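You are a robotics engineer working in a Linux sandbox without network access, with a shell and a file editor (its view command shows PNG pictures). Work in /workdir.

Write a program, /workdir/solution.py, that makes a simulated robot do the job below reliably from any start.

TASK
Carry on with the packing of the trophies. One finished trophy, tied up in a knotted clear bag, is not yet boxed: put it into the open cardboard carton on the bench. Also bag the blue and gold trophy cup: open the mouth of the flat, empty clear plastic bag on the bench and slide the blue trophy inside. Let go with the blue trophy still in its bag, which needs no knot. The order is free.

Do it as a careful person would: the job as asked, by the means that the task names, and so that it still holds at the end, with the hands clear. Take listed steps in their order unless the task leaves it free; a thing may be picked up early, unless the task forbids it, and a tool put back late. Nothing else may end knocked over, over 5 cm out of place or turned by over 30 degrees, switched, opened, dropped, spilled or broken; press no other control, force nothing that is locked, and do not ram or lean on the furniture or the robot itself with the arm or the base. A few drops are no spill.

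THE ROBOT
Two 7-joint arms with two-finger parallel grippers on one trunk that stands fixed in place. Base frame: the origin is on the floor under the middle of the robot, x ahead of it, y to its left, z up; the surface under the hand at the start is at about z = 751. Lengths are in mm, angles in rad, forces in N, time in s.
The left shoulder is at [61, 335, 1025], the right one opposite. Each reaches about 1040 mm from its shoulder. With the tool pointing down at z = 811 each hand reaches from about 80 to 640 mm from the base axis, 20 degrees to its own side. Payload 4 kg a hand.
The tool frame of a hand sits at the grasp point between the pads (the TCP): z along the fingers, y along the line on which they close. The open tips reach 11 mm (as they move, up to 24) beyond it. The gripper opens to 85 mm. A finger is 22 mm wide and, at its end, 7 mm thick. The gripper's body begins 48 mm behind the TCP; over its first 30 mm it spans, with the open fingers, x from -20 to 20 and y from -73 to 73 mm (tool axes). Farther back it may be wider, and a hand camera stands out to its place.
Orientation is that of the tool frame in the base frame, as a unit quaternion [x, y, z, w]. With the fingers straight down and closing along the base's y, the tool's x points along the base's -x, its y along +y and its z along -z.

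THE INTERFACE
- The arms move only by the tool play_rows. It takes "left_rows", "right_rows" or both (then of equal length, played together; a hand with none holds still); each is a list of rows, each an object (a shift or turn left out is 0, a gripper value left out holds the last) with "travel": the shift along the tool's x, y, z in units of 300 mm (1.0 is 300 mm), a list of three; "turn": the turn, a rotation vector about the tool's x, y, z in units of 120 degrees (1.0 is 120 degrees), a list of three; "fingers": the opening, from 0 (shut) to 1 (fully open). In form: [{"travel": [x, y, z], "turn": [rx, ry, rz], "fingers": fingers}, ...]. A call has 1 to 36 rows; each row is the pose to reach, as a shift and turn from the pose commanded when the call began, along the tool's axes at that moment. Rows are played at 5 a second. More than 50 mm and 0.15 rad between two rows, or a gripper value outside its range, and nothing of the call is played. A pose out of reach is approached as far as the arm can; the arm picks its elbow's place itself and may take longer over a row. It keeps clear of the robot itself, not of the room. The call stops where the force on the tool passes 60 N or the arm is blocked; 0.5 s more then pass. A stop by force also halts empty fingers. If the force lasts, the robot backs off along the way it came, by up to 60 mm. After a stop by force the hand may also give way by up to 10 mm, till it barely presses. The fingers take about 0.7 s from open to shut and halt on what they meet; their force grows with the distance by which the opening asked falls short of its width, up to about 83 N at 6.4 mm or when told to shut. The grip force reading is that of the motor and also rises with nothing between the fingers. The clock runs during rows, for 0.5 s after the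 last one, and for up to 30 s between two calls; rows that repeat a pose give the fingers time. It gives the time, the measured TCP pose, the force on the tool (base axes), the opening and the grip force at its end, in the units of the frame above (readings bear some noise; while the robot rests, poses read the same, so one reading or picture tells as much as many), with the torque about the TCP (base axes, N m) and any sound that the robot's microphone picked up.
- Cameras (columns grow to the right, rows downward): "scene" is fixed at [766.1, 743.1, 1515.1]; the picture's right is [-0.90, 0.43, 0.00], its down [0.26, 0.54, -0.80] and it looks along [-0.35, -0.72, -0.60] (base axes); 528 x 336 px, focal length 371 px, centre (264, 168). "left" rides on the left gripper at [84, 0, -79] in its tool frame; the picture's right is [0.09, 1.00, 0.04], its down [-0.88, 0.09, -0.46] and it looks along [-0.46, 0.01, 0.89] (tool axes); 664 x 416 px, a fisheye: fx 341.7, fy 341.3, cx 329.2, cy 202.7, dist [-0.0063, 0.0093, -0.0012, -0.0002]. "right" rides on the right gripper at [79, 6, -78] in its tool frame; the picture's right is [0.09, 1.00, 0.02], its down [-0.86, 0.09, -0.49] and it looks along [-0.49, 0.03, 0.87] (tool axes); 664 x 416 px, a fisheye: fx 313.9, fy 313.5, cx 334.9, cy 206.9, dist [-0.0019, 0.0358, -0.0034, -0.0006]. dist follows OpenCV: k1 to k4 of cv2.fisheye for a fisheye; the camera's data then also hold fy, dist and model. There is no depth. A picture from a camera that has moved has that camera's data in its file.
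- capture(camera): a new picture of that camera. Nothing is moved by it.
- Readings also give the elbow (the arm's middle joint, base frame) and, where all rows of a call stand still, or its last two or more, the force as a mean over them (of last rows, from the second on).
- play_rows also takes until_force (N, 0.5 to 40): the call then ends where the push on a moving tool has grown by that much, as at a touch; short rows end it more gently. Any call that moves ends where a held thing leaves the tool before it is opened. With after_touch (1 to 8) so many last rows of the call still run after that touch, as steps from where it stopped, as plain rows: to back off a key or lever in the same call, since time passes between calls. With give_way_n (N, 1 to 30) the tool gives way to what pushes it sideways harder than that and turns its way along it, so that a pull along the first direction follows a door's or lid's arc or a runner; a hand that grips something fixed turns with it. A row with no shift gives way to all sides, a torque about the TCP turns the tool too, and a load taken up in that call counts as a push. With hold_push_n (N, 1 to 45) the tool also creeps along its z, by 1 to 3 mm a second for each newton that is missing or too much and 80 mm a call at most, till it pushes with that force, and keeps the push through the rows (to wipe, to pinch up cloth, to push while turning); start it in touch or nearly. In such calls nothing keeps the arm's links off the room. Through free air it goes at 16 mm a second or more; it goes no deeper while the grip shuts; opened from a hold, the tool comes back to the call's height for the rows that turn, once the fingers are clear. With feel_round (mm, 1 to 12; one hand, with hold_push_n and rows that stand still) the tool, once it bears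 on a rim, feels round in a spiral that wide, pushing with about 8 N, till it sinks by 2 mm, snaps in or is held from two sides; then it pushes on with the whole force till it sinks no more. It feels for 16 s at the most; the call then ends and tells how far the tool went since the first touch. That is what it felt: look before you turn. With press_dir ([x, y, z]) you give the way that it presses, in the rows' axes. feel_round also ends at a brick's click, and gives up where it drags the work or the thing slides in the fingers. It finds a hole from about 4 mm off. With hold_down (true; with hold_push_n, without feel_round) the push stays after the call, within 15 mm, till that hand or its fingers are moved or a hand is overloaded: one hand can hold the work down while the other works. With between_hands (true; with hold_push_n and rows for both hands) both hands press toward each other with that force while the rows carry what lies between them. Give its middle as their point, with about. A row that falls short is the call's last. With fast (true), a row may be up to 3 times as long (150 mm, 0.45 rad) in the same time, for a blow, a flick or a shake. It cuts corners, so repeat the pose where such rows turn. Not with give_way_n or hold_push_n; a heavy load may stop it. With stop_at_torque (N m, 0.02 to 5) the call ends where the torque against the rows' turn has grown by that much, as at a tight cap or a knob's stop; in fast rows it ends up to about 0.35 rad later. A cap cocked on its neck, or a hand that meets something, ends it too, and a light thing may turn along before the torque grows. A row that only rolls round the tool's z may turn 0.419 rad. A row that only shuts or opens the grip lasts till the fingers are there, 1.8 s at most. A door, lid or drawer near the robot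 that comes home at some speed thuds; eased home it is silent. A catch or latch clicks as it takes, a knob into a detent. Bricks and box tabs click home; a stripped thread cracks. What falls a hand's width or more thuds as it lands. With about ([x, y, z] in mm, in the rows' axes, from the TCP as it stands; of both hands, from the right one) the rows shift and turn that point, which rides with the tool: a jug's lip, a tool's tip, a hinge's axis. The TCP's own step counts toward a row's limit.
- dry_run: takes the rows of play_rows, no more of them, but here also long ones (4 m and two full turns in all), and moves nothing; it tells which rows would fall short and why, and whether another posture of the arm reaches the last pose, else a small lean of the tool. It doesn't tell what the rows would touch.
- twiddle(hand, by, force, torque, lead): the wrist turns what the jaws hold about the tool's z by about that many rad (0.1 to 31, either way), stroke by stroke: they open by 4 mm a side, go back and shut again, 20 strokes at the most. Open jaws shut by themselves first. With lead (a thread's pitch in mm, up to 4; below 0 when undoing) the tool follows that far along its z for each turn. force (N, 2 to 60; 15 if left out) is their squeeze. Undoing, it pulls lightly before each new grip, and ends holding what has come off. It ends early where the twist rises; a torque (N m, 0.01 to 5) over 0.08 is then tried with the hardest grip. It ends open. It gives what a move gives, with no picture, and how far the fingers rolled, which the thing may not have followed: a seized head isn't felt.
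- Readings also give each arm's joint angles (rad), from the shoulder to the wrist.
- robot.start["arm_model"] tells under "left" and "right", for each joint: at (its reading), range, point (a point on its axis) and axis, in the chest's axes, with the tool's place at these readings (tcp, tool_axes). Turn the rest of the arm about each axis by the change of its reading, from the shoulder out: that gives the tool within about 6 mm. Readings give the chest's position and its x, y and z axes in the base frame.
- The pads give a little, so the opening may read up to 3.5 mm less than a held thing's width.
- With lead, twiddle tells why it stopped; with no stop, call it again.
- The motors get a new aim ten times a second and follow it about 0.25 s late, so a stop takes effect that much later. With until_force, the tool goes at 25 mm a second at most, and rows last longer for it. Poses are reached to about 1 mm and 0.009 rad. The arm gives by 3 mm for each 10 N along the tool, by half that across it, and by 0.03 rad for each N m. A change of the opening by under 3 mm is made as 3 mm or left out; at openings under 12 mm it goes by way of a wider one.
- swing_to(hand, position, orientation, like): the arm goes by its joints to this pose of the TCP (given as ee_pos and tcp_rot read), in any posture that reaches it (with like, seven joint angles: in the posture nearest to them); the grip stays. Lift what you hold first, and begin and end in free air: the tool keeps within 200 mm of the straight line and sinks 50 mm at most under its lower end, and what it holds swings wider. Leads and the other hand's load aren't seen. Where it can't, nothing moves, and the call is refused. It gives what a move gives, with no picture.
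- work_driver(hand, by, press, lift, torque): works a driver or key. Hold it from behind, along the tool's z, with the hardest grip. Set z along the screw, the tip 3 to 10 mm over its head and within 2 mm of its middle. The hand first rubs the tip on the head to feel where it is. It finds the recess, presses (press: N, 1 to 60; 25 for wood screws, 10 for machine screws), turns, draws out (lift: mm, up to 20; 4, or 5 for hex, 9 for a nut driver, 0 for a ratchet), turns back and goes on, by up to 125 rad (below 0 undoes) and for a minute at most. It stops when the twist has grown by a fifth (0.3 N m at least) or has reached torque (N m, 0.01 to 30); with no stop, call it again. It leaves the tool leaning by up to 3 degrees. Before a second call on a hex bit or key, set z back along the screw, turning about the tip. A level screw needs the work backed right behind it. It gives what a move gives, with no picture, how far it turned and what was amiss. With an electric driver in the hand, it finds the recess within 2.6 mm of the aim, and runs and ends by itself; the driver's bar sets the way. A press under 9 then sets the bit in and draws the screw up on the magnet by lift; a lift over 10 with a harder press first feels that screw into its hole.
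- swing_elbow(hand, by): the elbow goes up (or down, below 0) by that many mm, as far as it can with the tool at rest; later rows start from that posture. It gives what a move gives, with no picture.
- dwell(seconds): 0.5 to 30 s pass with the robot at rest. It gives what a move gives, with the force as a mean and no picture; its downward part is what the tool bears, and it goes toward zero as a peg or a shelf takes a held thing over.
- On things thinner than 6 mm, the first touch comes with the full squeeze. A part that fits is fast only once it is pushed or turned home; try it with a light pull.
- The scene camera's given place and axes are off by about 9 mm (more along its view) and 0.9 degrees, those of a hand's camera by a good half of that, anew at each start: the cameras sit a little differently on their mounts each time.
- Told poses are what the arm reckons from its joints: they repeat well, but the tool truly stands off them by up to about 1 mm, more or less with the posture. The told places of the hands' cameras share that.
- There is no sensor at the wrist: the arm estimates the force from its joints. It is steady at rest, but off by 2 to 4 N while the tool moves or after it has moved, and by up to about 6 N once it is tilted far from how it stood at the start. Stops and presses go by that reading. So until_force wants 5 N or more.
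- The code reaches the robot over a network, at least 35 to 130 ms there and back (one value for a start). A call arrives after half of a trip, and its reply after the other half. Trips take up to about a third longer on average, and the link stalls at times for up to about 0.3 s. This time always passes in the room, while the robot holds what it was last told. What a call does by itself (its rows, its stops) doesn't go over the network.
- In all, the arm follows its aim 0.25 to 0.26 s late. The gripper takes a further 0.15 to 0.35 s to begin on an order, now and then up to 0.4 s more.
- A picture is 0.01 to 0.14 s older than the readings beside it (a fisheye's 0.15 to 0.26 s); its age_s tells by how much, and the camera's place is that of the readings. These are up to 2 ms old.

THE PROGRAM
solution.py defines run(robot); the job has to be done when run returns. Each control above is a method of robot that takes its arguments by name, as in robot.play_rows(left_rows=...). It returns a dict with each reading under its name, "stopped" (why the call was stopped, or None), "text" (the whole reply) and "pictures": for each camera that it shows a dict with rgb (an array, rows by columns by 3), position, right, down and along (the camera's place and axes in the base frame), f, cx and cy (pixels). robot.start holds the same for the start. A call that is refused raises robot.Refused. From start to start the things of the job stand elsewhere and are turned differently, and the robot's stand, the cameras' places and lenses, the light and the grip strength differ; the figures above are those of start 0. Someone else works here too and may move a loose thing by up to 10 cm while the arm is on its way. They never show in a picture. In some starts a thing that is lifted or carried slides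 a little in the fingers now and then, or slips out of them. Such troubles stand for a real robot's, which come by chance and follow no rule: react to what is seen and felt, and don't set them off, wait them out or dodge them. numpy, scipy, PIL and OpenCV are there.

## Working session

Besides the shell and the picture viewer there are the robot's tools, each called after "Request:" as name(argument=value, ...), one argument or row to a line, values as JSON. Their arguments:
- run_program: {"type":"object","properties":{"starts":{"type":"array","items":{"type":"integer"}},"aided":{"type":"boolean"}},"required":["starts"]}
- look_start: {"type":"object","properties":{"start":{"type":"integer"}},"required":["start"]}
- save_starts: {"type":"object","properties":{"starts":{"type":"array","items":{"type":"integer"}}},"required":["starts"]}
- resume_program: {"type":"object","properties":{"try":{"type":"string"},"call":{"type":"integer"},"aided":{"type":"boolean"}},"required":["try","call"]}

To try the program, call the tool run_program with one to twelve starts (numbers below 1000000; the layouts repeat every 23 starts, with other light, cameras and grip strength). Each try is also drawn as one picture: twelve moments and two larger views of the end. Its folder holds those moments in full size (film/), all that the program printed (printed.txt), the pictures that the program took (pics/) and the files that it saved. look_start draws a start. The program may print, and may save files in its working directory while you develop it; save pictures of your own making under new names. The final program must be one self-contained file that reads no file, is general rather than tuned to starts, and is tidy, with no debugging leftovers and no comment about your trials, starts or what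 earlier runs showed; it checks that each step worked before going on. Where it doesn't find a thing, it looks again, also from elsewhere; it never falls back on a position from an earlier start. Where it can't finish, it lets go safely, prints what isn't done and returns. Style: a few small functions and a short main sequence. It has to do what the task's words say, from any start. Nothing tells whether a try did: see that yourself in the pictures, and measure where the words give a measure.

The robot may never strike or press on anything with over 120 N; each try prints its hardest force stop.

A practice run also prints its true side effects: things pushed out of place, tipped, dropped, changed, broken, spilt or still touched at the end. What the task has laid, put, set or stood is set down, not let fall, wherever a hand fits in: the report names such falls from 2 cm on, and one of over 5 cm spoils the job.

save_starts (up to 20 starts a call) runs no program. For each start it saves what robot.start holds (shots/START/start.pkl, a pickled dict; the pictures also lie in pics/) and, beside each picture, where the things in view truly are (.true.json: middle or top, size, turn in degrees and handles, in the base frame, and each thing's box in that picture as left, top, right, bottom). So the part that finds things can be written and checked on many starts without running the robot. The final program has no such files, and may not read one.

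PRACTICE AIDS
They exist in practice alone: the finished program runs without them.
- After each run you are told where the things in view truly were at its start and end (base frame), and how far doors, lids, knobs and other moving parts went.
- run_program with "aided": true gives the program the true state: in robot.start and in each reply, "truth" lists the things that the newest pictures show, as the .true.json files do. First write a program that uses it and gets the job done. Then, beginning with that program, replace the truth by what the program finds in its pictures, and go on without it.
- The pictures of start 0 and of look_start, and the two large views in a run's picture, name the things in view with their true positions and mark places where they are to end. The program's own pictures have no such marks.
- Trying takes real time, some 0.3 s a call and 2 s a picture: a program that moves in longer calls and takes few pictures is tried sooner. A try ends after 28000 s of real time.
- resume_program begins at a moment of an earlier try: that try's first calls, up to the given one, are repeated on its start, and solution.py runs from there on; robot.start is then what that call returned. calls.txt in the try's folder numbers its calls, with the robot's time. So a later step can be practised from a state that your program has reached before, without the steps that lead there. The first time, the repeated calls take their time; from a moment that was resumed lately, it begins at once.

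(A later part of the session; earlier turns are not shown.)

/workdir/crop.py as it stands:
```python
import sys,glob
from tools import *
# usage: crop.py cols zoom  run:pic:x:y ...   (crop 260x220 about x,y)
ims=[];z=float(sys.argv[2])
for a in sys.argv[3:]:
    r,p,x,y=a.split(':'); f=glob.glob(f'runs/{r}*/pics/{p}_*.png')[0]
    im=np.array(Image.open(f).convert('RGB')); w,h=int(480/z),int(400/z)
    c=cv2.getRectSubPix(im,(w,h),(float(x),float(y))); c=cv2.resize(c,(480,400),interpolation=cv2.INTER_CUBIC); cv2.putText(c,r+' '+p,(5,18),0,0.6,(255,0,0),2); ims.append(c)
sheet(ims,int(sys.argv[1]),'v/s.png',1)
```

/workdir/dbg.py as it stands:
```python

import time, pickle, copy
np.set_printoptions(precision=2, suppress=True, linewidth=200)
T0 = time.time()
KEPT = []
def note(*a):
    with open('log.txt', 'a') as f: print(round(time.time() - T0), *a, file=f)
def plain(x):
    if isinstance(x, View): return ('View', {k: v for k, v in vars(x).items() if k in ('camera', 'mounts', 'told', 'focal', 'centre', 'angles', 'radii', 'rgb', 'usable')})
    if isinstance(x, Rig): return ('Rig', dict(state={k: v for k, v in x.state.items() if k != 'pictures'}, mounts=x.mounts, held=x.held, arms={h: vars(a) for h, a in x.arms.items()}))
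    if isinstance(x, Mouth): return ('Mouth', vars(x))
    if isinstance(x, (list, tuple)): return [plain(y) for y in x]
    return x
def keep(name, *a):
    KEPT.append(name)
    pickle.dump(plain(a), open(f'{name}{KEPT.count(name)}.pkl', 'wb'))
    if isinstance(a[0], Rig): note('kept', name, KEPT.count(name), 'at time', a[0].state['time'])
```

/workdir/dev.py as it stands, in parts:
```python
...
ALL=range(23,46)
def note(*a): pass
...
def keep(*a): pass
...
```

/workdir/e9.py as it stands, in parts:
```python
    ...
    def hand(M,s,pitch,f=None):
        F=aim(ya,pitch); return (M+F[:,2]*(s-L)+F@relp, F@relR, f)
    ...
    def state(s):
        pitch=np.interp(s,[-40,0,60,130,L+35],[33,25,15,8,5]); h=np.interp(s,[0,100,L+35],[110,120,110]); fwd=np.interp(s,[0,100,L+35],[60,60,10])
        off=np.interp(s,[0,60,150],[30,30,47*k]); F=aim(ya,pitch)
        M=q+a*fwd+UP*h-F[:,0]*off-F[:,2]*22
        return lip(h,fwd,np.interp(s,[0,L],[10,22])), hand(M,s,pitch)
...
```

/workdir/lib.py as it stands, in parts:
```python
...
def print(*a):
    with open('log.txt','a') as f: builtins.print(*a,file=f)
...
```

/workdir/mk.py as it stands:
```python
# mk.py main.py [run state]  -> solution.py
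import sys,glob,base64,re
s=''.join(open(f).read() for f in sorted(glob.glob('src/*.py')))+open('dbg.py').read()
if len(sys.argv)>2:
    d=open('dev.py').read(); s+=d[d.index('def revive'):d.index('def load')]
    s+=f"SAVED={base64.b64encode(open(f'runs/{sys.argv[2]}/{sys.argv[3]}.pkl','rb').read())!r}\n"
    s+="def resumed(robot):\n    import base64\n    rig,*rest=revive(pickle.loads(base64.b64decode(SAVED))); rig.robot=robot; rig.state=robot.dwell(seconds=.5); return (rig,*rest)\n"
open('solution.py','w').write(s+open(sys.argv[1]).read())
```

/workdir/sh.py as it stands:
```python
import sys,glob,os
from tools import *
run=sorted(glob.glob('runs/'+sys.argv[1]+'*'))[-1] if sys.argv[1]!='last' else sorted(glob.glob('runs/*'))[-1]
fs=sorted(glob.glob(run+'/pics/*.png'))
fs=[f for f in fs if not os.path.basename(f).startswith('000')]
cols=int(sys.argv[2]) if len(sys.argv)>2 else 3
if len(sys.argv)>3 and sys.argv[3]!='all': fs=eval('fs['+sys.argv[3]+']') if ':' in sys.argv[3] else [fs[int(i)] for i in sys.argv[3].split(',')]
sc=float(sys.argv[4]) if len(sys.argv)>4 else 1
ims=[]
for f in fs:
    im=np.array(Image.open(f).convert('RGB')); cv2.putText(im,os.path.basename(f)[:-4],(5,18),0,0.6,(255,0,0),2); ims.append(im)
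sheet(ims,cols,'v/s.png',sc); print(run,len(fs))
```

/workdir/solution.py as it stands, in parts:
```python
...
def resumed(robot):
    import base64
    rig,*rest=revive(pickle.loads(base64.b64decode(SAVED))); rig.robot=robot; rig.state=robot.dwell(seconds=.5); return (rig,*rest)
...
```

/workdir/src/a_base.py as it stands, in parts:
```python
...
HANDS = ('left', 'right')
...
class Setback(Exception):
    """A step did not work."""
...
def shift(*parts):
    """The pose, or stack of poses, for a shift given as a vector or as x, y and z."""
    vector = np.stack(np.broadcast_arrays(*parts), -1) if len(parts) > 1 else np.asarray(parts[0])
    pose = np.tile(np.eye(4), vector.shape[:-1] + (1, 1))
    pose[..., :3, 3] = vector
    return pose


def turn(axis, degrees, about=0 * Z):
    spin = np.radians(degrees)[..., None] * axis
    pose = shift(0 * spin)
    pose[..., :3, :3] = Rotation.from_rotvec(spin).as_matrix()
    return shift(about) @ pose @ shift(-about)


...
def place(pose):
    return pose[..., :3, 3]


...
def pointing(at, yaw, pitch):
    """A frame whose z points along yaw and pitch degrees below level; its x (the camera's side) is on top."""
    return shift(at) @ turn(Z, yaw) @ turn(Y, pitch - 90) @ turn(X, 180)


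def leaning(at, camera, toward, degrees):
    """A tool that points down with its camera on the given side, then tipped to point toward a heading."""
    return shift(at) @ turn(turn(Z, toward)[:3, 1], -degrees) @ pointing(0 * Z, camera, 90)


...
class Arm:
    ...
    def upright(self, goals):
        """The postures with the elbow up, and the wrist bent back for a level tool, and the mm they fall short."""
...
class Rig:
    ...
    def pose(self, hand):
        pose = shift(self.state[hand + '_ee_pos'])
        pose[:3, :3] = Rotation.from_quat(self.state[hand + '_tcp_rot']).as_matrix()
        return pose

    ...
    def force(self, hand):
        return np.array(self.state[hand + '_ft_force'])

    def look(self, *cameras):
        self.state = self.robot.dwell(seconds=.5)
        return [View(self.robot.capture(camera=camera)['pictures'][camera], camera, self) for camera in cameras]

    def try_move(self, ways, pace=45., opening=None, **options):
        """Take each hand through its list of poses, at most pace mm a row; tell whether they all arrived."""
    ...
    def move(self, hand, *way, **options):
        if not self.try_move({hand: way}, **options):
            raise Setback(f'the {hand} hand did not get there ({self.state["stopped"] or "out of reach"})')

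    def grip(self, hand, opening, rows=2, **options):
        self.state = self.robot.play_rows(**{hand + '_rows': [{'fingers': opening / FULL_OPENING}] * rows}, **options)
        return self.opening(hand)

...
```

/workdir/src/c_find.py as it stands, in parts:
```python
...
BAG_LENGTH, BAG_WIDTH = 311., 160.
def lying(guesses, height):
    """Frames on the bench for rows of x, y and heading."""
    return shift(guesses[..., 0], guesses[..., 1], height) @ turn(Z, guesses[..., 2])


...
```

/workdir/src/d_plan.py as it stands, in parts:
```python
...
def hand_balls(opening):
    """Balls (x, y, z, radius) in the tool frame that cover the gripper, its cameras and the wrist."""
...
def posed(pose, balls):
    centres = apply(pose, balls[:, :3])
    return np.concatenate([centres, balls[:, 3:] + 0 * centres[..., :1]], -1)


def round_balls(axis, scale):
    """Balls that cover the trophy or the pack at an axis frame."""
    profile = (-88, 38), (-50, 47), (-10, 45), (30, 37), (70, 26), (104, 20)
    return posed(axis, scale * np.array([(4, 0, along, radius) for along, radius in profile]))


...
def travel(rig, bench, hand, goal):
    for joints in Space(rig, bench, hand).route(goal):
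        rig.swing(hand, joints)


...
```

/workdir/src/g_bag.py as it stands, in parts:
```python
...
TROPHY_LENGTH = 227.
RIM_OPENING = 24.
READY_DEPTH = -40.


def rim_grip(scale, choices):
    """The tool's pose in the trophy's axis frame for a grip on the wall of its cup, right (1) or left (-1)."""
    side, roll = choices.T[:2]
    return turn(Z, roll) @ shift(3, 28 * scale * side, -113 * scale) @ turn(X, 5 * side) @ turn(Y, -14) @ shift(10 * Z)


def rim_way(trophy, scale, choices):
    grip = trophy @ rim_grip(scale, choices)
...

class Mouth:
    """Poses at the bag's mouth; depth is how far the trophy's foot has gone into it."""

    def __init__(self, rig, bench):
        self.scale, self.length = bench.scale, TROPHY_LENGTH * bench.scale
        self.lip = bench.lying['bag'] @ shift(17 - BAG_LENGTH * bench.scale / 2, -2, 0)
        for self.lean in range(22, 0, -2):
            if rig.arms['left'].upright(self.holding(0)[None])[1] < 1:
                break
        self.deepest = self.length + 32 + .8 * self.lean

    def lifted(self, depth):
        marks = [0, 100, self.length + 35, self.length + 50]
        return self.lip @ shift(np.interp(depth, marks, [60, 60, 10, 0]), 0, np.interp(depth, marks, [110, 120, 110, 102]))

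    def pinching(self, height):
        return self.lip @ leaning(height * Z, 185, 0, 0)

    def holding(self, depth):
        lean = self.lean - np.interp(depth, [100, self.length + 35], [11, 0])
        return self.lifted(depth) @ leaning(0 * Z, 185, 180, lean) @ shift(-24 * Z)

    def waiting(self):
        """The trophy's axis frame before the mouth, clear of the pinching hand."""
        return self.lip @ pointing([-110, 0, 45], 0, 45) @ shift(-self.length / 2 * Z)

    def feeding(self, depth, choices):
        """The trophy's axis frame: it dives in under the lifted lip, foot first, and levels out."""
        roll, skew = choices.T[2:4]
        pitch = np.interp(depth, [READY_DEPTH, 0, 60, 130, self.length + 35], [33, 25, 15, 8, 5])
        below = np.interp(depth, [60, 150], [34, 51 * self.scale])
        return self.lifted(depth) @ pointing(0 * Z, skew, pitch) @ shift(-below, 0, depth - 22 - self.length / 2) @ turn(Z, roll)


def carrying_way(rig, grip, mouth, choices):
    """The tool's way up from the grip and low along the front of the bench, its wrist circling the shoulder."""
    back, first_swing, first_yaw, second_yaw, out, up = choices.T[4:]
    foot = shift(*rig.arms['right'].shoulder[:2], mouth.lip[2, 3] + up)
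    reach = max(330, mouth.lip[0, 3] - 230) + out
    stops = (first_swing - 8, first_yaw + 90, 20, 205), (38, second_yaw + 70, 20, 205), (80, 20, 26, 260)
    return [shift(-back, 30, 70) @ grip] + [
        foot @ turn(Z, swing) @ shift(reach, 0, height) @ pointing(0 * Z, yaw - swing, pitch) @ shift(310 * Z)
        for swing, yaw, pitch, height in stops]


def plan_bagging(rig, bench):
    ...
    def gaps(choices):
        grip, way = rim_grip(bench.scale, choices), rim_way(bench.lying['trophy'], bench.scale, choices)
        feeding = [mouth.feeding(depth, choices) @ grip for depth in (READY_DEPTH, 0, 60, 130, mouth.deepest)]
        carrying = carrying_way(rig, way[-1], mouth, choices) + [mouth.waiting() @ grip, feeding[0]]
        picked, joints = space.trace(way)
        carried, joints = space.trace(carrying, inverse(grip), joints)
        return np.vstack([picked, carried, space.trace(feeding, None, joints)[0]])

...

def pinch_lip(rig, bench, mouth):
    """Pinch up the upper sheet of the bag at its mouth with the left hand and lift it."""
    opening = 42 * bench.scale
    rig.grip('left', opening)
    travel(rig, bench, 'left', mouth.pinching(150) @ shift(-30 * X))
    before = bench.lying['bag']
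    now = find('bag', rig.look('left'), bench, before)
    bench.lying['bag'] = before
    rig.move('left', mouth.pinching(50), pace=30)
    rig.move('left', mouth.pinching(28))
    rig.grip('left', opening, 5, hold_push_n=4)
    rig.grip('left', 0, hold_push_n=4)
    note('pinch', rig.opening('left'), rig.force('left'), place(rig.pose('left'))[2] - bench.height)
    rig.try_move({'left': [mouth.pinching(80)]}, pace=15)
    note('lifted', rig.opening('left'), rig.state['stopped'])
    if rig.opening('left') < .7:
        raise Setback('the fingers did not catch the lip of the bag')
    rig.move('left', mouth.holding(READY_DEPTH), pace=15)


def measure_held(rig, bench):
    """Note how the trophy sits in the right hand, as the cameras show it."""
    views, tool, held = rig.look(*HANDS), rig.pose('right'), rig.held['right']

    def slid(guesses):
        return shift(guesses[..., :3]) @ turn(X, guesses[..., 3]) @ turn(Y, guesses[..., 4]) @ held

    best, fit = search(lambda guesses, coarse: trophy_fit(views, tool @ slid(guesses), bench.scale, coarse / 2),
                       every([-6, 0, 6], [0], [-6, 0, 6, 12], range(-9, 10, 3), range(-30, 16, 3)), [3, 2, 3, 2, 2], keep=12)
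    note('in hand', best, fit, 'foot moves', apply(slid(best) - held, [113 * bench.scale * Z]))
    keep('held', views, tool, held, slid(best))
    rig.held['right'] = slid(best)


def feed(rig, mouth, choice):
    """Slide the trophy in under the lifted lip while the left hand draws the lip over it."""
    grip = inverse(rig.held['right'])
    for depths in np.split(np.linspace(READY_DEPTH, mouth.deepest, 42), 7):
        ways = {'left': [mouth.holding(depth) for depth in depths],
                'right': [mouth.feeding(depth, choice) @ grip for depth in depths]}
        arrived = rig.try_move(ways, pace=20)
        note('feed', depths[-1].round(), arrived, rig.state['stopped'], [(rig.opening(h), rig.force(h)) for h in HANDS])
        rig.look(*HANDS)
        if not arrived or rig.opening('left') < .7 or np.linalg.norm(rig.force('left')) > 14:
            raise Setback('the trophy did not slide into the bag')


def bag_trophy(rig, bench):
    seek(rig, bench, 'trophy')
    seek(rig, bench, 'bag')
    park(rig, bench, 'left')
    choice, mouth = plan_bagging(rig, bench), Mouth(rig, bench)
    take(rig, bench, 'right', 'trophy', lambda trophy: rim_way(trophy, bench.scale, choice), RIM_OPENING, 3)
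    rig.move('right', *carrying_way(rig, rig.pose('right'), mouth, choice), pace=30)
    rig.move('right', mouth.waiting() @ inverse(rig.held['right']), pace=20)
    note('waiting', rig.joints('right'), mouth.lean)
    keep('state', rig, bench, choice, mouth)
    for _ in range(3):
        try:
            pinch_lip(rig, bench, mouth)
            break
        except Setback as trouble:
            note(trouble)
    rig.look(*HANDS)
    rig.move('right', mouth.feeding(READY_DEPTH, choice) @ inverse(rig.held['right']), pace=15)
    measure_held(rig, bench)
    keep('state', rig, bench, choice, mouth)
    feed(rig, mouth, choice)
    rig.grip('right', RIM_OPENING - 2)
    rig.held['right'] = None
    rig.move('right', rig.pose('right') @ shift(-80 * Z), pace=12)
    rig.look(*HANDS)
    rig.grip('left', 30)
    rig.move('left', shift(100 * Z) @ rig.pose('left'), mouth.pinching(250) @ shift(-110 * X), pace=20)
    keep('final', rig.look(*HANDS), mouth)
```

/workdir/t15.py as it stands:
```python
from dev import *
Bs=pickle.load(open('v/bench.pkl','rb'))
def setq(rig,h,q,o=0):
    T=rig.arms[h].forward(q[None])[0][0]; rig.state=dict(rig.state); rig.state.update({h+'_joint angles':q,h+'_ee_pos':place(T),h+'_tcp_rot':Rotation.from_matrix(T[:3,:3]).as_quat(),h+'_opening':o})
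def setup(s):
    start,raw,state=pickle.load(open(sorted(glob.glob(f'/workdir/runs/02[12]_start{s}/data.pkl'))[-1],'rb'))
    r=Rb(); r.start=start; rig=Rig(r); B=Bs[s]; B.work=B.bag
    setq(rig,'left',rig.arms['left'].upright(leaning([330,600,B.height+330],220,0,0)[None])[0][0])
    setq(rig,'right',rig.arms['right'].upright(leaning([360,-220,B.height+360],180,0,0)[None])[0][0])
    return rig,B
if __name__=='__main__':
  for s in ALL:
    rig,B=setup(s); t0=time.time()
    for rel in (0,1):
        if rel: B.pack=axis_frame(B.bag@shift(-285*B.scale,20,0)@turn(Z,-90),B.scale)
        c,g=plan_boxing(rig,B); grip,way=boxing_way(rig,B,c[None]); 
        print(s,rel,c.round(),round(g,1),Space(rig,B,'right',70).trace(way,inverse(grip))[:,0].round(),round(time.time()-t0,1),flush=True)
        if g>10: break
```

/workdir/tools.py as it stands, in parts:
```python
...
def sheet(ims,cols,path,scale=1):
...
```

View /workdir/v/s.png

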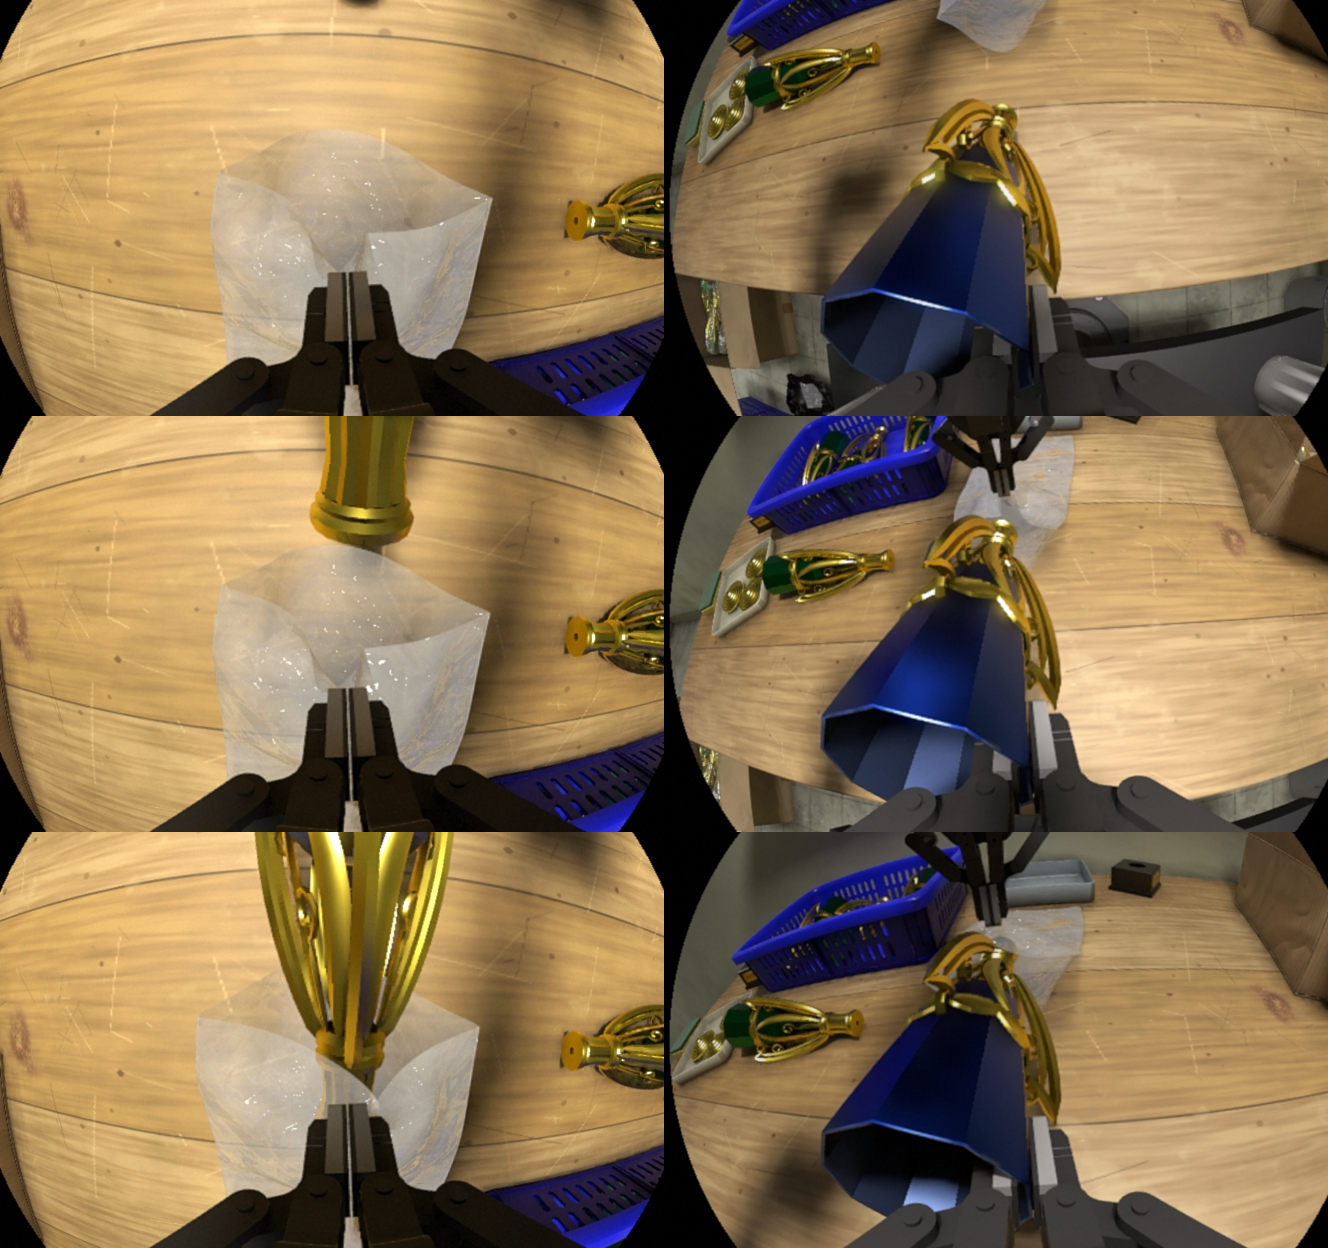

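```bash
cd /workdir && cp -r src src_031 && python - <<'E'
s=open('src/g_bag.py').read()
a=s.index('class Mouth:'); b=s.index('def carrying_way')
new='''class Mouth:
    """Poses at the bag's mouth; depth is how far the trophy's foot has passed the pinched lip, in nominal mm."""
    STAGES = np.array([  # depth, the foot's height, the trophy's pitch, the lip's advance and height, the hand's lean
        (-60, 42, 40, 20, 60, 0), (-20, 23, 37, 20, 60, 0), (10, 20, 31, 20, 63, 0), (40, 20, 24, 20, 70, 0),
        (80, 22, 15, 20, 86, 0), (110, 24, 10, 20, 94, 0), (160, 26, 7, 12, 98, .1), (225, 24, 6, 0, 98, 1),
        (245, 19, 6, 0, 96, 1)])

    def __init__(self, rig, bench):
        self.scale = bench.scale
        self.lip = bench.lying['bag'] @ shift(14 - BAG_LENGTH * bench.scale / 2, 0, 0)
        for self.lean in range(22, -1, -2):
            self.depths = np.linspace(self.STAGES[0, 0], TROPHY_LENGTH + (10 + .8 * self.lean) / bench.scale, 36)
            if rig.arms['left'].upright(np.array([self.holding(depth) for depth in self.depths]))[1].max() < 1:
                break

    def stage(self, depth):
        return [np.interp(depth, self.STAGES[:, 0], column) for column in self.STAGES.T[1:]]

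    def pinching(self, height):
        return self.lip @ leaning(height * Z, 185, 0, 0)

    def holding(self, depth):
        *_, advance, height, lean = self.stage(depth)
        return self.lip @ leaning([advance, 0, height * self.scale], 185, 180, lean * self.lean) @ shift(-24 * Z)

    def aiming(self, foot, skew, pitch):
        return self.lip @ turn(Z, skew) @ pointing(foot, 0, pitch) @ shift(-TROPHY_LENGTH * self.scale / 2 * Z)

    def waiting(self):
        """The trophy's axis frame before the mouth, clear of the pinching hand."""
        return self.aiming([-110, 0, 45], 0, 45)

    def feeding(self, depth, choices):
        """The trophy's axis frame: its foot comes down over the lower sheet, skims along it, and it levels out."""
        (roll, skew), (height, pitch, advance, *_) = choices.T[2:4], self.stage(depth)
        return self.aiming([advance + depth * self.scale, 0, height * self.scale], skew, pitch) @ turn(Z, roll)


'''
s=s[:a]+new+s[b:]
s=s.replace("READY_DEPTH = -40.\n","")
s=s.replace("for depth in (READY_DEPTH, 0, 60, 130, mouth.deepest)]","for depth in mouth.depths[::5]]")
s=s.replace("shift(3, 28 * scale * side, -113 * scale)","shift(8, 28 * scale * side, -113 * scale)").replace("@ shift(10 * Z)\n\n\ndef rim_way","@ shift(12 * Z)\n\n\ndef rim_way")
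open('src/g_bag.py','w').write(s)
E
cat > t18.py <<'E'
from t15 import *
import dev
dev.note=lambda t,c,g: print(c,g.min(),g.argmin(),len(g),end=' ')
for s in [int(a) for a in sys.argv[1:]] or ALL:
    rig,B=setup(s); B.lying=dict(bag=B.bag,trophy=B.trophy); t0=time.time(); m=Mouth(rig,B)
    L=rig.arms['left']; q,sh=L.upright(np.array([m.pinching(24),m.pinching(150)@shift(-30*X)]+[m.holding(d) for d in m.depths]))
    print(s,round(B.scale,2),place(m.lip).round(),m.lean,sh[:2].round(),sh[2:].max().round(),end=' ')
    c=plan_bagging(rig,B)
    if c is not None:
        g=rim_grip(B.scale,c); G=[]
        for d in m.depths:
            a=posed(m.holding(d),hand_balls(0))[[2,3,6,7,8,9,10,11,14,15,16]]; T=m.feeding(d,c); b=np.vstack([round_balls(T,B.scale),posed(T@g,hand_balls(6))])
            G.append((cdist(a[:,:3],b[:,:3])-a[:,3:]-b[:,3]).min())
        print('hands',round(min(G)),np.argmin(G),end='')
    print()
E
python t18.py
```

```text
23 1.0 [514.  36. 752.] 22 [0. 0.] 0.0 [-1. -1.  0.  0.  3. -4.  2.  0. -7. -2.] 30.0 0 42 hands -1 35
24 1.13 [557.  95. 865.] 20 [0. 0.] 0.0 [ 1.  3.  1.  0.  0.  2. -0.  1.  5. 13.] 29.0 23 44 hands 7 35
25 1.13 [549.  94. 857.] 22 [0. 0.] 0.0 [ 1.  4. -0. -0. -4.  1. -2.  1.  6.  7.] 29.0 23 44 hands 6 35
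26 1.11 [549.  60. 850.] 20 [0. 0.] 0.0 [ 1.  4.  1.  0.  2. -1.  1.  0.  5. 15.] 30.0 0 45 hands 7 35
27 1.1 [679. 164. 834.] 6 [0. 0.] 0.0 [ 1.  3.  0.  0.  2. -2. -1. -2. -2.  9.] 30.0 0 41 hands 3 35
28 1.1 [532.  -1. 825.] 20 [0. 0.] 0.0 [-1.  0. -0. -0. -1. -1. -1. -1. -4.  2.] 28.0 24 45 hands -1 35
29 1.11 [551. 107. 830.] 22 [0. 0.] 0.0 [ 1.  6. -1. -0. -2.  1. -0.  1. 10. -2.] 30.0 0 43 hands 8 35
30 1.13 [482.  11. 854.] 22 [0. 0.] 0.0 [ -1. -19.  -6.   1.  63.   9.  25.  -7. -17. 151.] -106.0 24 48 
31 1.13 [556.  72. 848.] 20 [0. 0.] 0.0 [ 1.  4.  0. -0. -3.  2. -2. -0.  7.  5.] 29.0 23 44 hands 6 35
32 0.99 [508.  64. 751.] 22 [0. 0.] 0.0 [-1. -1.  0.  0.  6. -2.  1. -1. -4. -6.] 30.0 0 42 hands -1 35
33 1.14 [563. 128. 868.] 20 [0. 0.] 0.0 [ 1.  5. -0. -0. -0. -2.  2.  0.  7. 29.] 30.0 0 44 hands 8 35
34 1.09 [508. 105. 819.] 22 [0. 0.] 0.0 [-1.  0.  0.  0.  0.  0.  0.  0.  0.  0.] 30.0 0 44 hands 0 35
35 0.98 [497. 113. 741.] 22 [0. 0.] 0.0 [1. 0. 0. 0. 0. 0. 0. 0. 0. 0.] 30.0 0 40 hands 0 35
36 0.99 [497.  39. 751.] 22 [0. 0.] 0.0 [1. 0. 0. 0. 0. 0. 0. 0. 0. 0.] 30.0 0 43 hands 1 35
37 1.13 [501.  90. 854.] 22 [0. 0.] 0.0 [-1.  1.  0.  0. -3. -1.  1. -1.  7.  6.] 30.0 0 46 hands -1 35
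38 1.13 [536.  -0. 846.] 18 [0. 0.] 0.0 [1. 0. 0. 0. 0. 0. 0. 0. 0. 0.] 30.0 0 47 hands 2 35
39 1.1 [549.  14. 834.] 18 [0. 0.] 0.0 [ 1.  0. -0.  0.  0. -0. -1.  0.  2.  1.] 30.0 0 45 hands 2 35
40 0.99 [504. -10. 749.] 22 [0. 0.] 0.0 [1. 0. 0. 0. 0. 0. 0. 0. 0. 0.] 30.0 0 44 hands 1 35
41 0.99 [521. -38. 743.] 22 [0. 0.] 0.0 [ -1. -19.  -4.  -0.  32. -22.  18.  -4. -12. 106.] 27.0 4 46 hands 12 6
42 1.13 [490.  86. 849.] 22 [0. 0.] 0.0 [-1.  0.  0.  0.  0.  0.  0.  0.  0.  0.] 30.0 0 46 hands 0 35
43 1.01 [491. 102. 756.] 22 [0. 0.] 0.0 [1. 0. 0. 0. 0. 0. 0. 0. 0. 0.] 30.0 0 42 hands 1 35
44 1.14 [540.  73. 868.] 20 [0. 0.] 0.0 [-1.  6.  0. -0. -9. -1. -1.  2. 15. 25.] 28.0 24 45 hands -5 35
45 0.98 [534.  32. 743.] 22 [0. 0.] 0.0 [1. 0. 0. 0. 0. 0. 0. 0. 0. 0.] 30.0 0 41 hands 0 35
```

```bash
cd /workdir && python - <<'E'
s=open('src/g_bag.py').read()
a=s.index('def pinch_lip'); b=s.index('def measure_held')
new='''def pinch_lip(rig, bench, mouth, spread=40, push=8):
    """Pinch up the upper sheet of the bag at its mouth with the left hand and lift it."""
    rig.grip('left', spread)
    travel(rig, bench, 'left', mouth.pinching(150) @ shift(-30 * X))
    keep('flat', rig.look('left'), mouth, bench)
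    rig.move('left', mouth.pinching(45), pace=30)
    rig.move('left', mouth.pinching(27))
    rig.grip('left', spread, 4, hold_push_n=push)
    for opening in (spread / 2 + 6, 14, 0):
        rig.grip('left', opening, hold_push_n=push)
    note('pinch', rig.opening('left'), rig.force('left'), place(rig.pose('left'))[2] - bench.height)
    rig.try_move({'left': [mouth.pinching(50), mouth.holding(mouth.depths[0])]}, pace=12)
    note('lifted', rig.opening('left'), rig.state['stopped'])
    keep('open', rig.look('left'), mouth, bench)
    if rig.opening('left') < .7:
        raise Setback('the fingers did not catch the lip of the bag')


'''
s=s[:a]+new+s[b:]
s=s.replace("np.split(np.linspace(READY_DEPTH, mouth.deepest, 42), 7)","np.split(mouth.depths, 6)").replace("arrived = rig.try_move(ways, pace=20)","arrived = rig.try_move(ways, pace=20, until_force=12)")
s=s.replace("    rig.look(*HANDS)\n    rig.move('right', mouth.feeding(READY_DEPTH","    rig.move('right', mouth.feeding(mouth.depths[0]")
s=s.replace("    for _ in range(3):\n        try:\n            pinch_lip","    insert(rig, bench, choice, mouth)\n\n\ndef insert(rig, bench, choice, mouth):\n    for _ in range(3):\n        try:\n            pinch_lip")
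open('src/g_bag.py','w').write(s)
E
cat > e21.py <<'E'

def run(robot):
    rig,bench,choice,mouth=resumed(robot); insert(rig,bench,choice,Mouth(rig,bench))
E
grep -n "158.0" runs/025_start23/calls.txt; python mk.py e21.py 025_start23 state1
```

```text
74:74 158.0 s play_rows
```

Request:
resume_program(
  try="025_start23",
  call=74,
)

```text
start 23: the program crashed; ended at 219 s after 41 calls; force stops 0; side effects: bag was pushed out of place; stock cup is still touched; stock cup lies mostly off the cloth; picture: runs/032_start23/film.png
truly, at the start (base frame, mm): knotted trophy pack middle [364.0, 293.0, 775.0], turned -1.0 degrees; packing carton middle [704.0, -302.0, 822.0], turned -83.0 degrees; trophy cup middle [398.0, -217.0, 783.0], turned 86.0 degrees; clear plastic bag middle [660.0, 24.0, 753.0]; packing carton near flap middle [512.0, -327.0, 944.0], turned to 140.3 degrees (shut 0.0, open 140.0); packing carton left flap middle [680.0, -119.0, 953.0], turned to 125.1 degrees (shut 0.0, open 125.0); trophy cup middle [585.0, 314.0, 783.0], turned -104.0 degrees; trophy lid middle [626.0, -193.0, 794.0], turned -68.0 degrees; bagged trophy middle [640.0, -308.0, 788.0]; trophy cup middle [641.0, -311.0, 790.0], turned -68.0 degrees; packing carton right flap middle [724.0, -462.0, 963.0], turned to 104.0 degrees (shut 0.0, open 110.0)
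truly, at the end (base frame, mm): knotted trophy pack middle [701.0, -317.0, 783.0], turned -170.0 degrees; packing carton middle [704.0, -302.0, 822.0], turned -83.0 degrees; trophy cup middle [559.0, 33.0, 791.0], turned -4.0 degrees; clear plastic bag middle [712.0, -4.0, 797.0]; packing carton left flap middle [680.0, -119.0, 952.0], turned to 125.2 degrees (shut 0.0, open 125.0); trophy cup middle [585.0, 314.0, 783.0], turned -104.0 degrees; trophy cup middle [833.0, 188.0, 792.0], turned 157.0 degrees; bagged trophy middle [635.0, -310.0, 781.0]; trophy cup middle [629.0, -311.0, 790.0], turned -63.0 degrees; packing carton near flap middle [511.0, -327.0, 944.0], turned to 140.4 degrees (shut 0.0, open 140.0); bagged trophy middle [775.0, -290.0, 782.0]; weighing tray middle [922.0, -42.0, 771.0], turned -4.0 degrees; shallow crate middle [845.0, 305.0, 803.0], turned -4.0 degrees; trophy cup middle [847.0, 304.0, 791.0], turned -14.0 degrees; trophy lid middle [951.0, 179.0, 796.0], turned 157.0 degrees
truly, parts that move: packing carton near flap turns from 0 (shut) to 140 (open) degrees: 140.3 at the start, 140.3 to 140.4 on the way, 140.4 at the end; packing carton left flap turns from 0 (shut) to 125 (open) degrees: 125.1 at the start, 125.1 to 125.2 on the way, 125.2 at the end; packing carton right flap turns from 0 (shut) to 110 (open) degrees: 104 at the start, 104 to 104.1 on the way, 104.1 at the end; packing carton rear flap turns from 0 (shut) to 110 (open) degrees: 96 at the start, 96 to 96 on the way, 96 at the end; stapler arm turns from 0 (shut) to 9 (open) degrees: -0 at the start, -0 to -0 on the way, -0 at the end
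Traceback (most recent call last):
  File "solution.py", line 971, in run
    rig,bench,choice,mouth=resumed(robot); insert(rig,bench,choice,Mouth(rig,bench))
                                           ~~~~~~^^^^^^^^^^^^^^^^^^^^^^^^^^^^^^^^^^^
  File "solution.py", line 928, in insert
    feed(rig, mouth, choice)
    ~~~~^^^^^^^^^^^^^^^^^^^^
  File "solution.py", line 902, in feed
    raise Setback('the trophy did not slide into the bag')
<run_path>.Setback: the trophy did not slide into the bag
```

```bash
cd /workdir && cat runs/032_start23/log.txt; python sh.py 032 4 all 0.6
```

```text
314 pinch 1.6 [-1.2  0.5  8.4] 24.73513243665934
323 lifted 1.6 None
338 in hand [ 8.13  3.43 -6.49  1.56 -8.43] 0.39850976686590966 foot moves [[-23.59  -2.52  -1.  ]]
338 kept state 1 at time 202.7
350 feed -15.0 True None [(1.6, array([-1.3,  1. , -0.8])), (4.9, array([-5. , -0.3, -1.1]))]
371 feed 39.0 True None [(1.6, array([ 0. , -0.1, -1.9])), (4.9, array([-5.4,  0.6, -1.4]))]
400 feed 93.0 True None [(1.6, array([ 1.5,  0. , -1.8])), (4.9, array([-6. ,  0.8, -0.9]))]
420 feed 147.0 False stopped in row 5 (left hand): the held thing left the tool; the commanded pose is now the measured one [(0.0, array([ 0.3,  0.9, -0.4])), (4.9, array([-6.3,  1.1, -0.4]))]
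runs/032_start23 12
```

View /workdir/v/s.png

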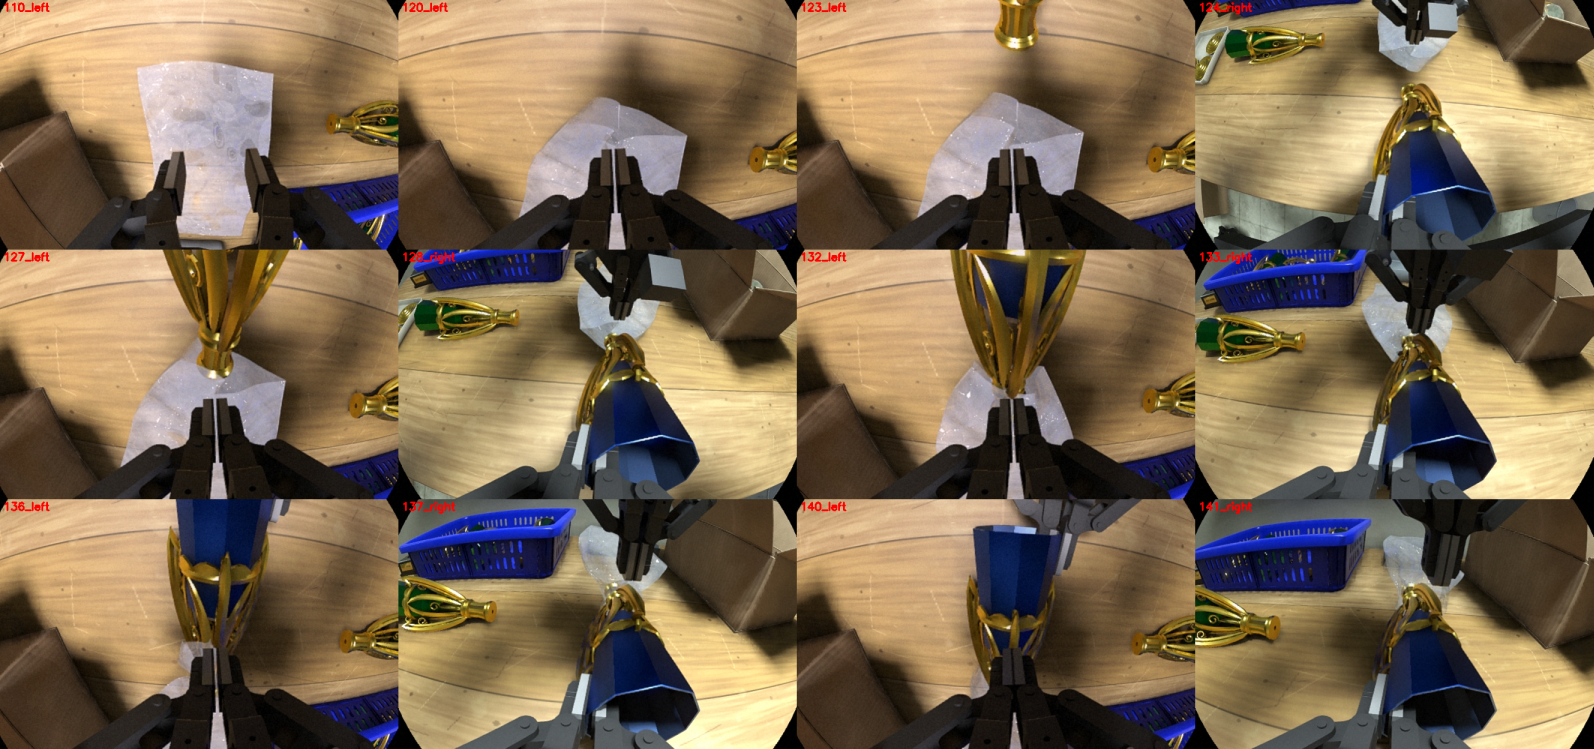

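```bash
cd /workdir && python crop.py 3 1.7 032:120:350:250 032:127:350:250 032:132:350:250 && cp v/s.png v/a.png && python crop.py 3 3.2 032:124:365:65 032:128:365:115 032:133:365:130 && python - <<'E'
from tools import *
a,b=[np.array(Image.open(f'v/{n}.png').convert('RGB')) for n in 'as']; Image.fromarray(np.vstack([a,b])).save('v/s.png')
E
```

```text
(no output)
```

View /workdir/v/s.png

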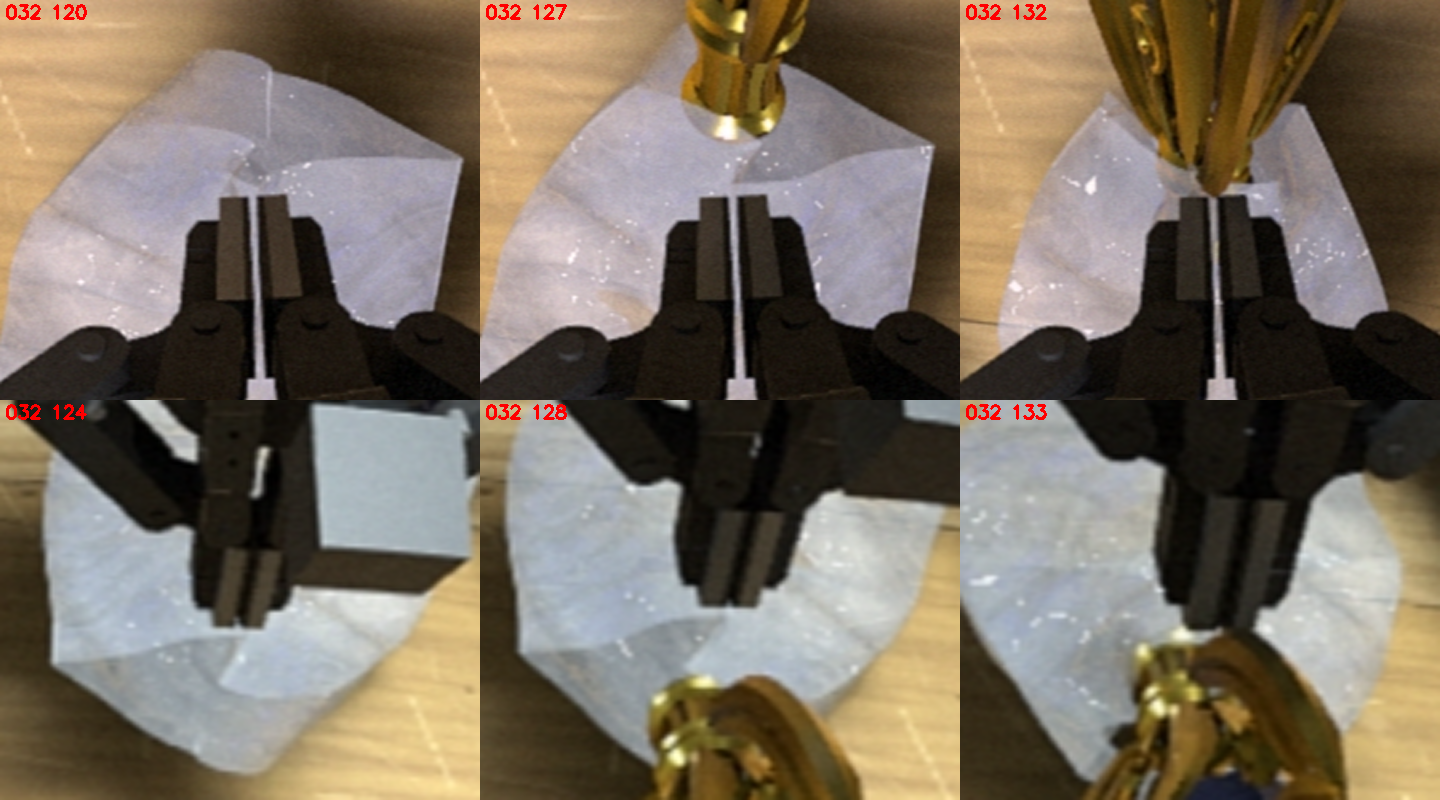

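```bash
cd /workdir && for r in 026 027 028 029 030; do for d in runs/${r}_*; do echo $d; cut -d' ' -f2- $d/log.txt | cut -c1-150; done; done; cat e18.py | head -30; grep -H -i -E "pinch|lift" runs/01[0-9]_*/printed.txt runs/020*/printed.txt | cut -c1-170 | head -40
```

```text
runs/026_start35
runs/026_start37
runs/027_start35
runs/027_start37
runs/028_start35
270 27 42 4 -> 0.0 47.6 None
270 12 42 4 -> 0.0 41.1 None
185 5 42 4 -> 0.0 49.2 None
185 14 42 4 -> 0.0 47.6 None
runs/028_start37
270 27 42 4 -> 0.0 25.2 None
270 12 42 4 -> 1.7 33.3 None
185 5 42 4 -> 0.0 0.0 None
185 14 42 4 -> 1.7 33.0 None
runs/029_start35
48.24573378839591 48.4 25.6 [0.2 2.1 3.5] None
33.16894197952219 33.1 25.6 [0.1 2.1 3.5] None
18.092150170648463 18.5 25.4 [0.  1.3 2.7] None
0 0.0 24.7 [0.  1.1 4.6] None
45 0.0 44.6 [-0.1  1.1  0.9] None
75 0.0 75.1 [ 0.9  1.1 -0.6] None
runs/029_start37
37.61365187713311 37.2 24.0 [ 0.6 -1.4  2.6] None
25.85938566552901 26.3 24.2 [ 0.6 -1.3  3.1] None
14.105119453924914 13.7 24.5 [ 0.7 -1.6  3.1] None
0 1.1 24.2 [-0.3 -1.4  4.1] None
45 1.1 44.5 [-0.9 -1.8  0.1] None
75 1.1 75.4 [ 0.4 -2.5  0.6] None
runs/030_start35
14 0 (40, 26, 14, 0) 8 -> 1.6 1.6 z 23.7 25.0 f 3.8 7.6 moved [135. -79.]
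14 0 (14, 0) 8 -> 0.0 0.0 z 25.2 24.8 f 1.0 8.1 moved [-1. -4.]
14 0 (14, 0) 4 -> 0.0 0.0 z 25.1 24.6 f 1.8 4.0 moved [1. 8.]
14 0 (14, 0) 15 -> 0.0 0.0 z 24.9 24.6 f 1.5 14.7 moved [-5.  4.]
-3 0 (14, 0) 8 -> 0.0 0.0 z 25.0 24.7 f 1.3 7.6 moved [-6. -3.]
-3 0 (26, 14, 0) 4 -> 0.0 0.0 z 24.5 24.6 f 0.6 3.9 moved [-1. 13.]
14 -6 (26, 14, 0) 8 -> 0.0 0.0 z 24.7 24.7 f 1.6 8.4 moved [-7.  1.]
14 6 (26, 14, 0) 8 -> 0.0 0.0 z 24.6 24.7 f 1.1 6.8 moved [-11.  -3.]
35 0 (26, 14, 0) 8 -> 1.6 1.6 z 24.5 24.9 f 1.9 7.1 moved [-7.  3.]
runs/030_start37
14 0 (40, 26, 14, 0) 8 -> 1.7 1.7 z 22.9 24.2 f 1.9 8.9 moved [154. -82.]
14 0 (14, 0) 8 -> 0.0 0.0 z 24.4 23.9 f 0.5 7.9 moved [-1. -7.]
14 0 (14, 0) 4 -> 0.0 0.0 z 24.5 24.2 f 1.8 3.8 moved [-0. -2.]
14 0 (14, 0) 15 -> 0.8 0.8 z 24.5 24.1 f 2.6 14.6 moved [ 1. -5.]
-3 0 (14, 0) 8 -> 0.0 0.0 z 24.3 23.9 f 1.9 7.8 moved [-4.  1.]
-3 0 (26, 14, 0) 4 -> 0.0 0.0 z 23.8 23.9 f 0.3 3.1 moved [-12.   8.]
14 -6 (26, 14, 0) 8 -> 0.0 0.0 z 24.1 24.2 f 1.7 7.3 moved [-12.   1.]
14 6 (26, 14, 0) 8 -> 0.0 0.0 z 23.9 24.1 f 2.3 7.9 moved [-13.   5.]
35 0 (26, 14, 0) 8 -> 0.0 0.0 z 23.9 24.0 f -0.3 7.6 moved [-10.   3.]
def run(robot):
    rig,B,k,M=prelude(robot)
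    d=14; op=42*k if k>1.05 else 62*k
    P=lambda h,x=0: M@leaning([d+x,0,h],182,0,0)
    rig.grip('left',op)
    rig.move('left',P(50),pace=30); rig.move('left',P(26))
    rig.grip('left',op,5,hold_push_n=4)
    def rec(t):
        note(t,rig.opening('left'),round(rig.pose('left')[2,3]-B.height,1),rig.force('left'),rig.state['stopped']); robot.capture(camera='left'); robot.capture(camera='right')
    for o in (op*.8,op*.55,op*.3,0):
        rig.grip('left',o,2,hold_push_n=4); rec(o)
    for h in (45,75):
        rig.try_move({'left':[P(h)]},pace=12); rec(h)
runs/012_start14/printed.txt:pinch 36 4 1.12 [0.7, 1.6, 4.8] 0.0 19.2 22
runs/012_start14/printed.txt:pinch 36 4 1.12 [-1.7, 1.5, 4.2] 1.5 3.6 65
runs/013_start14/printed.txt:pinch 36 4 1.12 [-1.1, -0.8, 3.4] 0.0 17.1 48
runs/013_start14/printed.txt:pinch 36 4 1.12 [-0.6, -0.1, 4.2] 1.5 25.0 80
runs/014_start14/printed.txt:lift 27.0 3.3 20.7
runs/015_start14/printed.txt:lift 50.4 7.2 24.8 [1.3, 0.9, -0.8]
runs/016_start14/printed.txt:pinch 42 4 1.12 [-1.3, -0.3, 3.8] 1.5 6.1 66
runs/016_start20/printed.txt:pinch 42 4 1.01 [0.9, 1.5, 3.7] 1.7 9.8 70cut: runs/026_start35/log.txt: No such file or directory
cut: runs/026_start37/log.txt: No such file or directory
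cut: runs/027_start35/log.txt: No such file or directory
cut: runs/027_start37/log.txt: No such file or directory
```

```bash
cd /workdir && python - <<'E'
from tools import *
import glob,os
ims=[]
for d,idx in (('030_start35',[0,8]),('030_start37',[0,3]),('029_start37',[0,2,3,4,5])):
    R=sorted(glob.glob(f'runs/{d}/pics/*_right.png'))[1:]
    for i in idx:
        im=np.array(Image.open(R[i]).convert('RGB')); im=cv2.resize(cv2.getRectSubPix(im,(270,180),(350,150)),(480,320),interpolation=cv2.INTER_CUBIC)
        im=np.clip(im*(235/np.percentile(im,99)),0,255).astype(np.uint8); cv2.putText(im,f'{d} {i}',(5,18),0,.6,(255,0,0),2); ims.append(im)
sheet(ims,3,'v/s.png',1)
E
```

```text
(no output)
```

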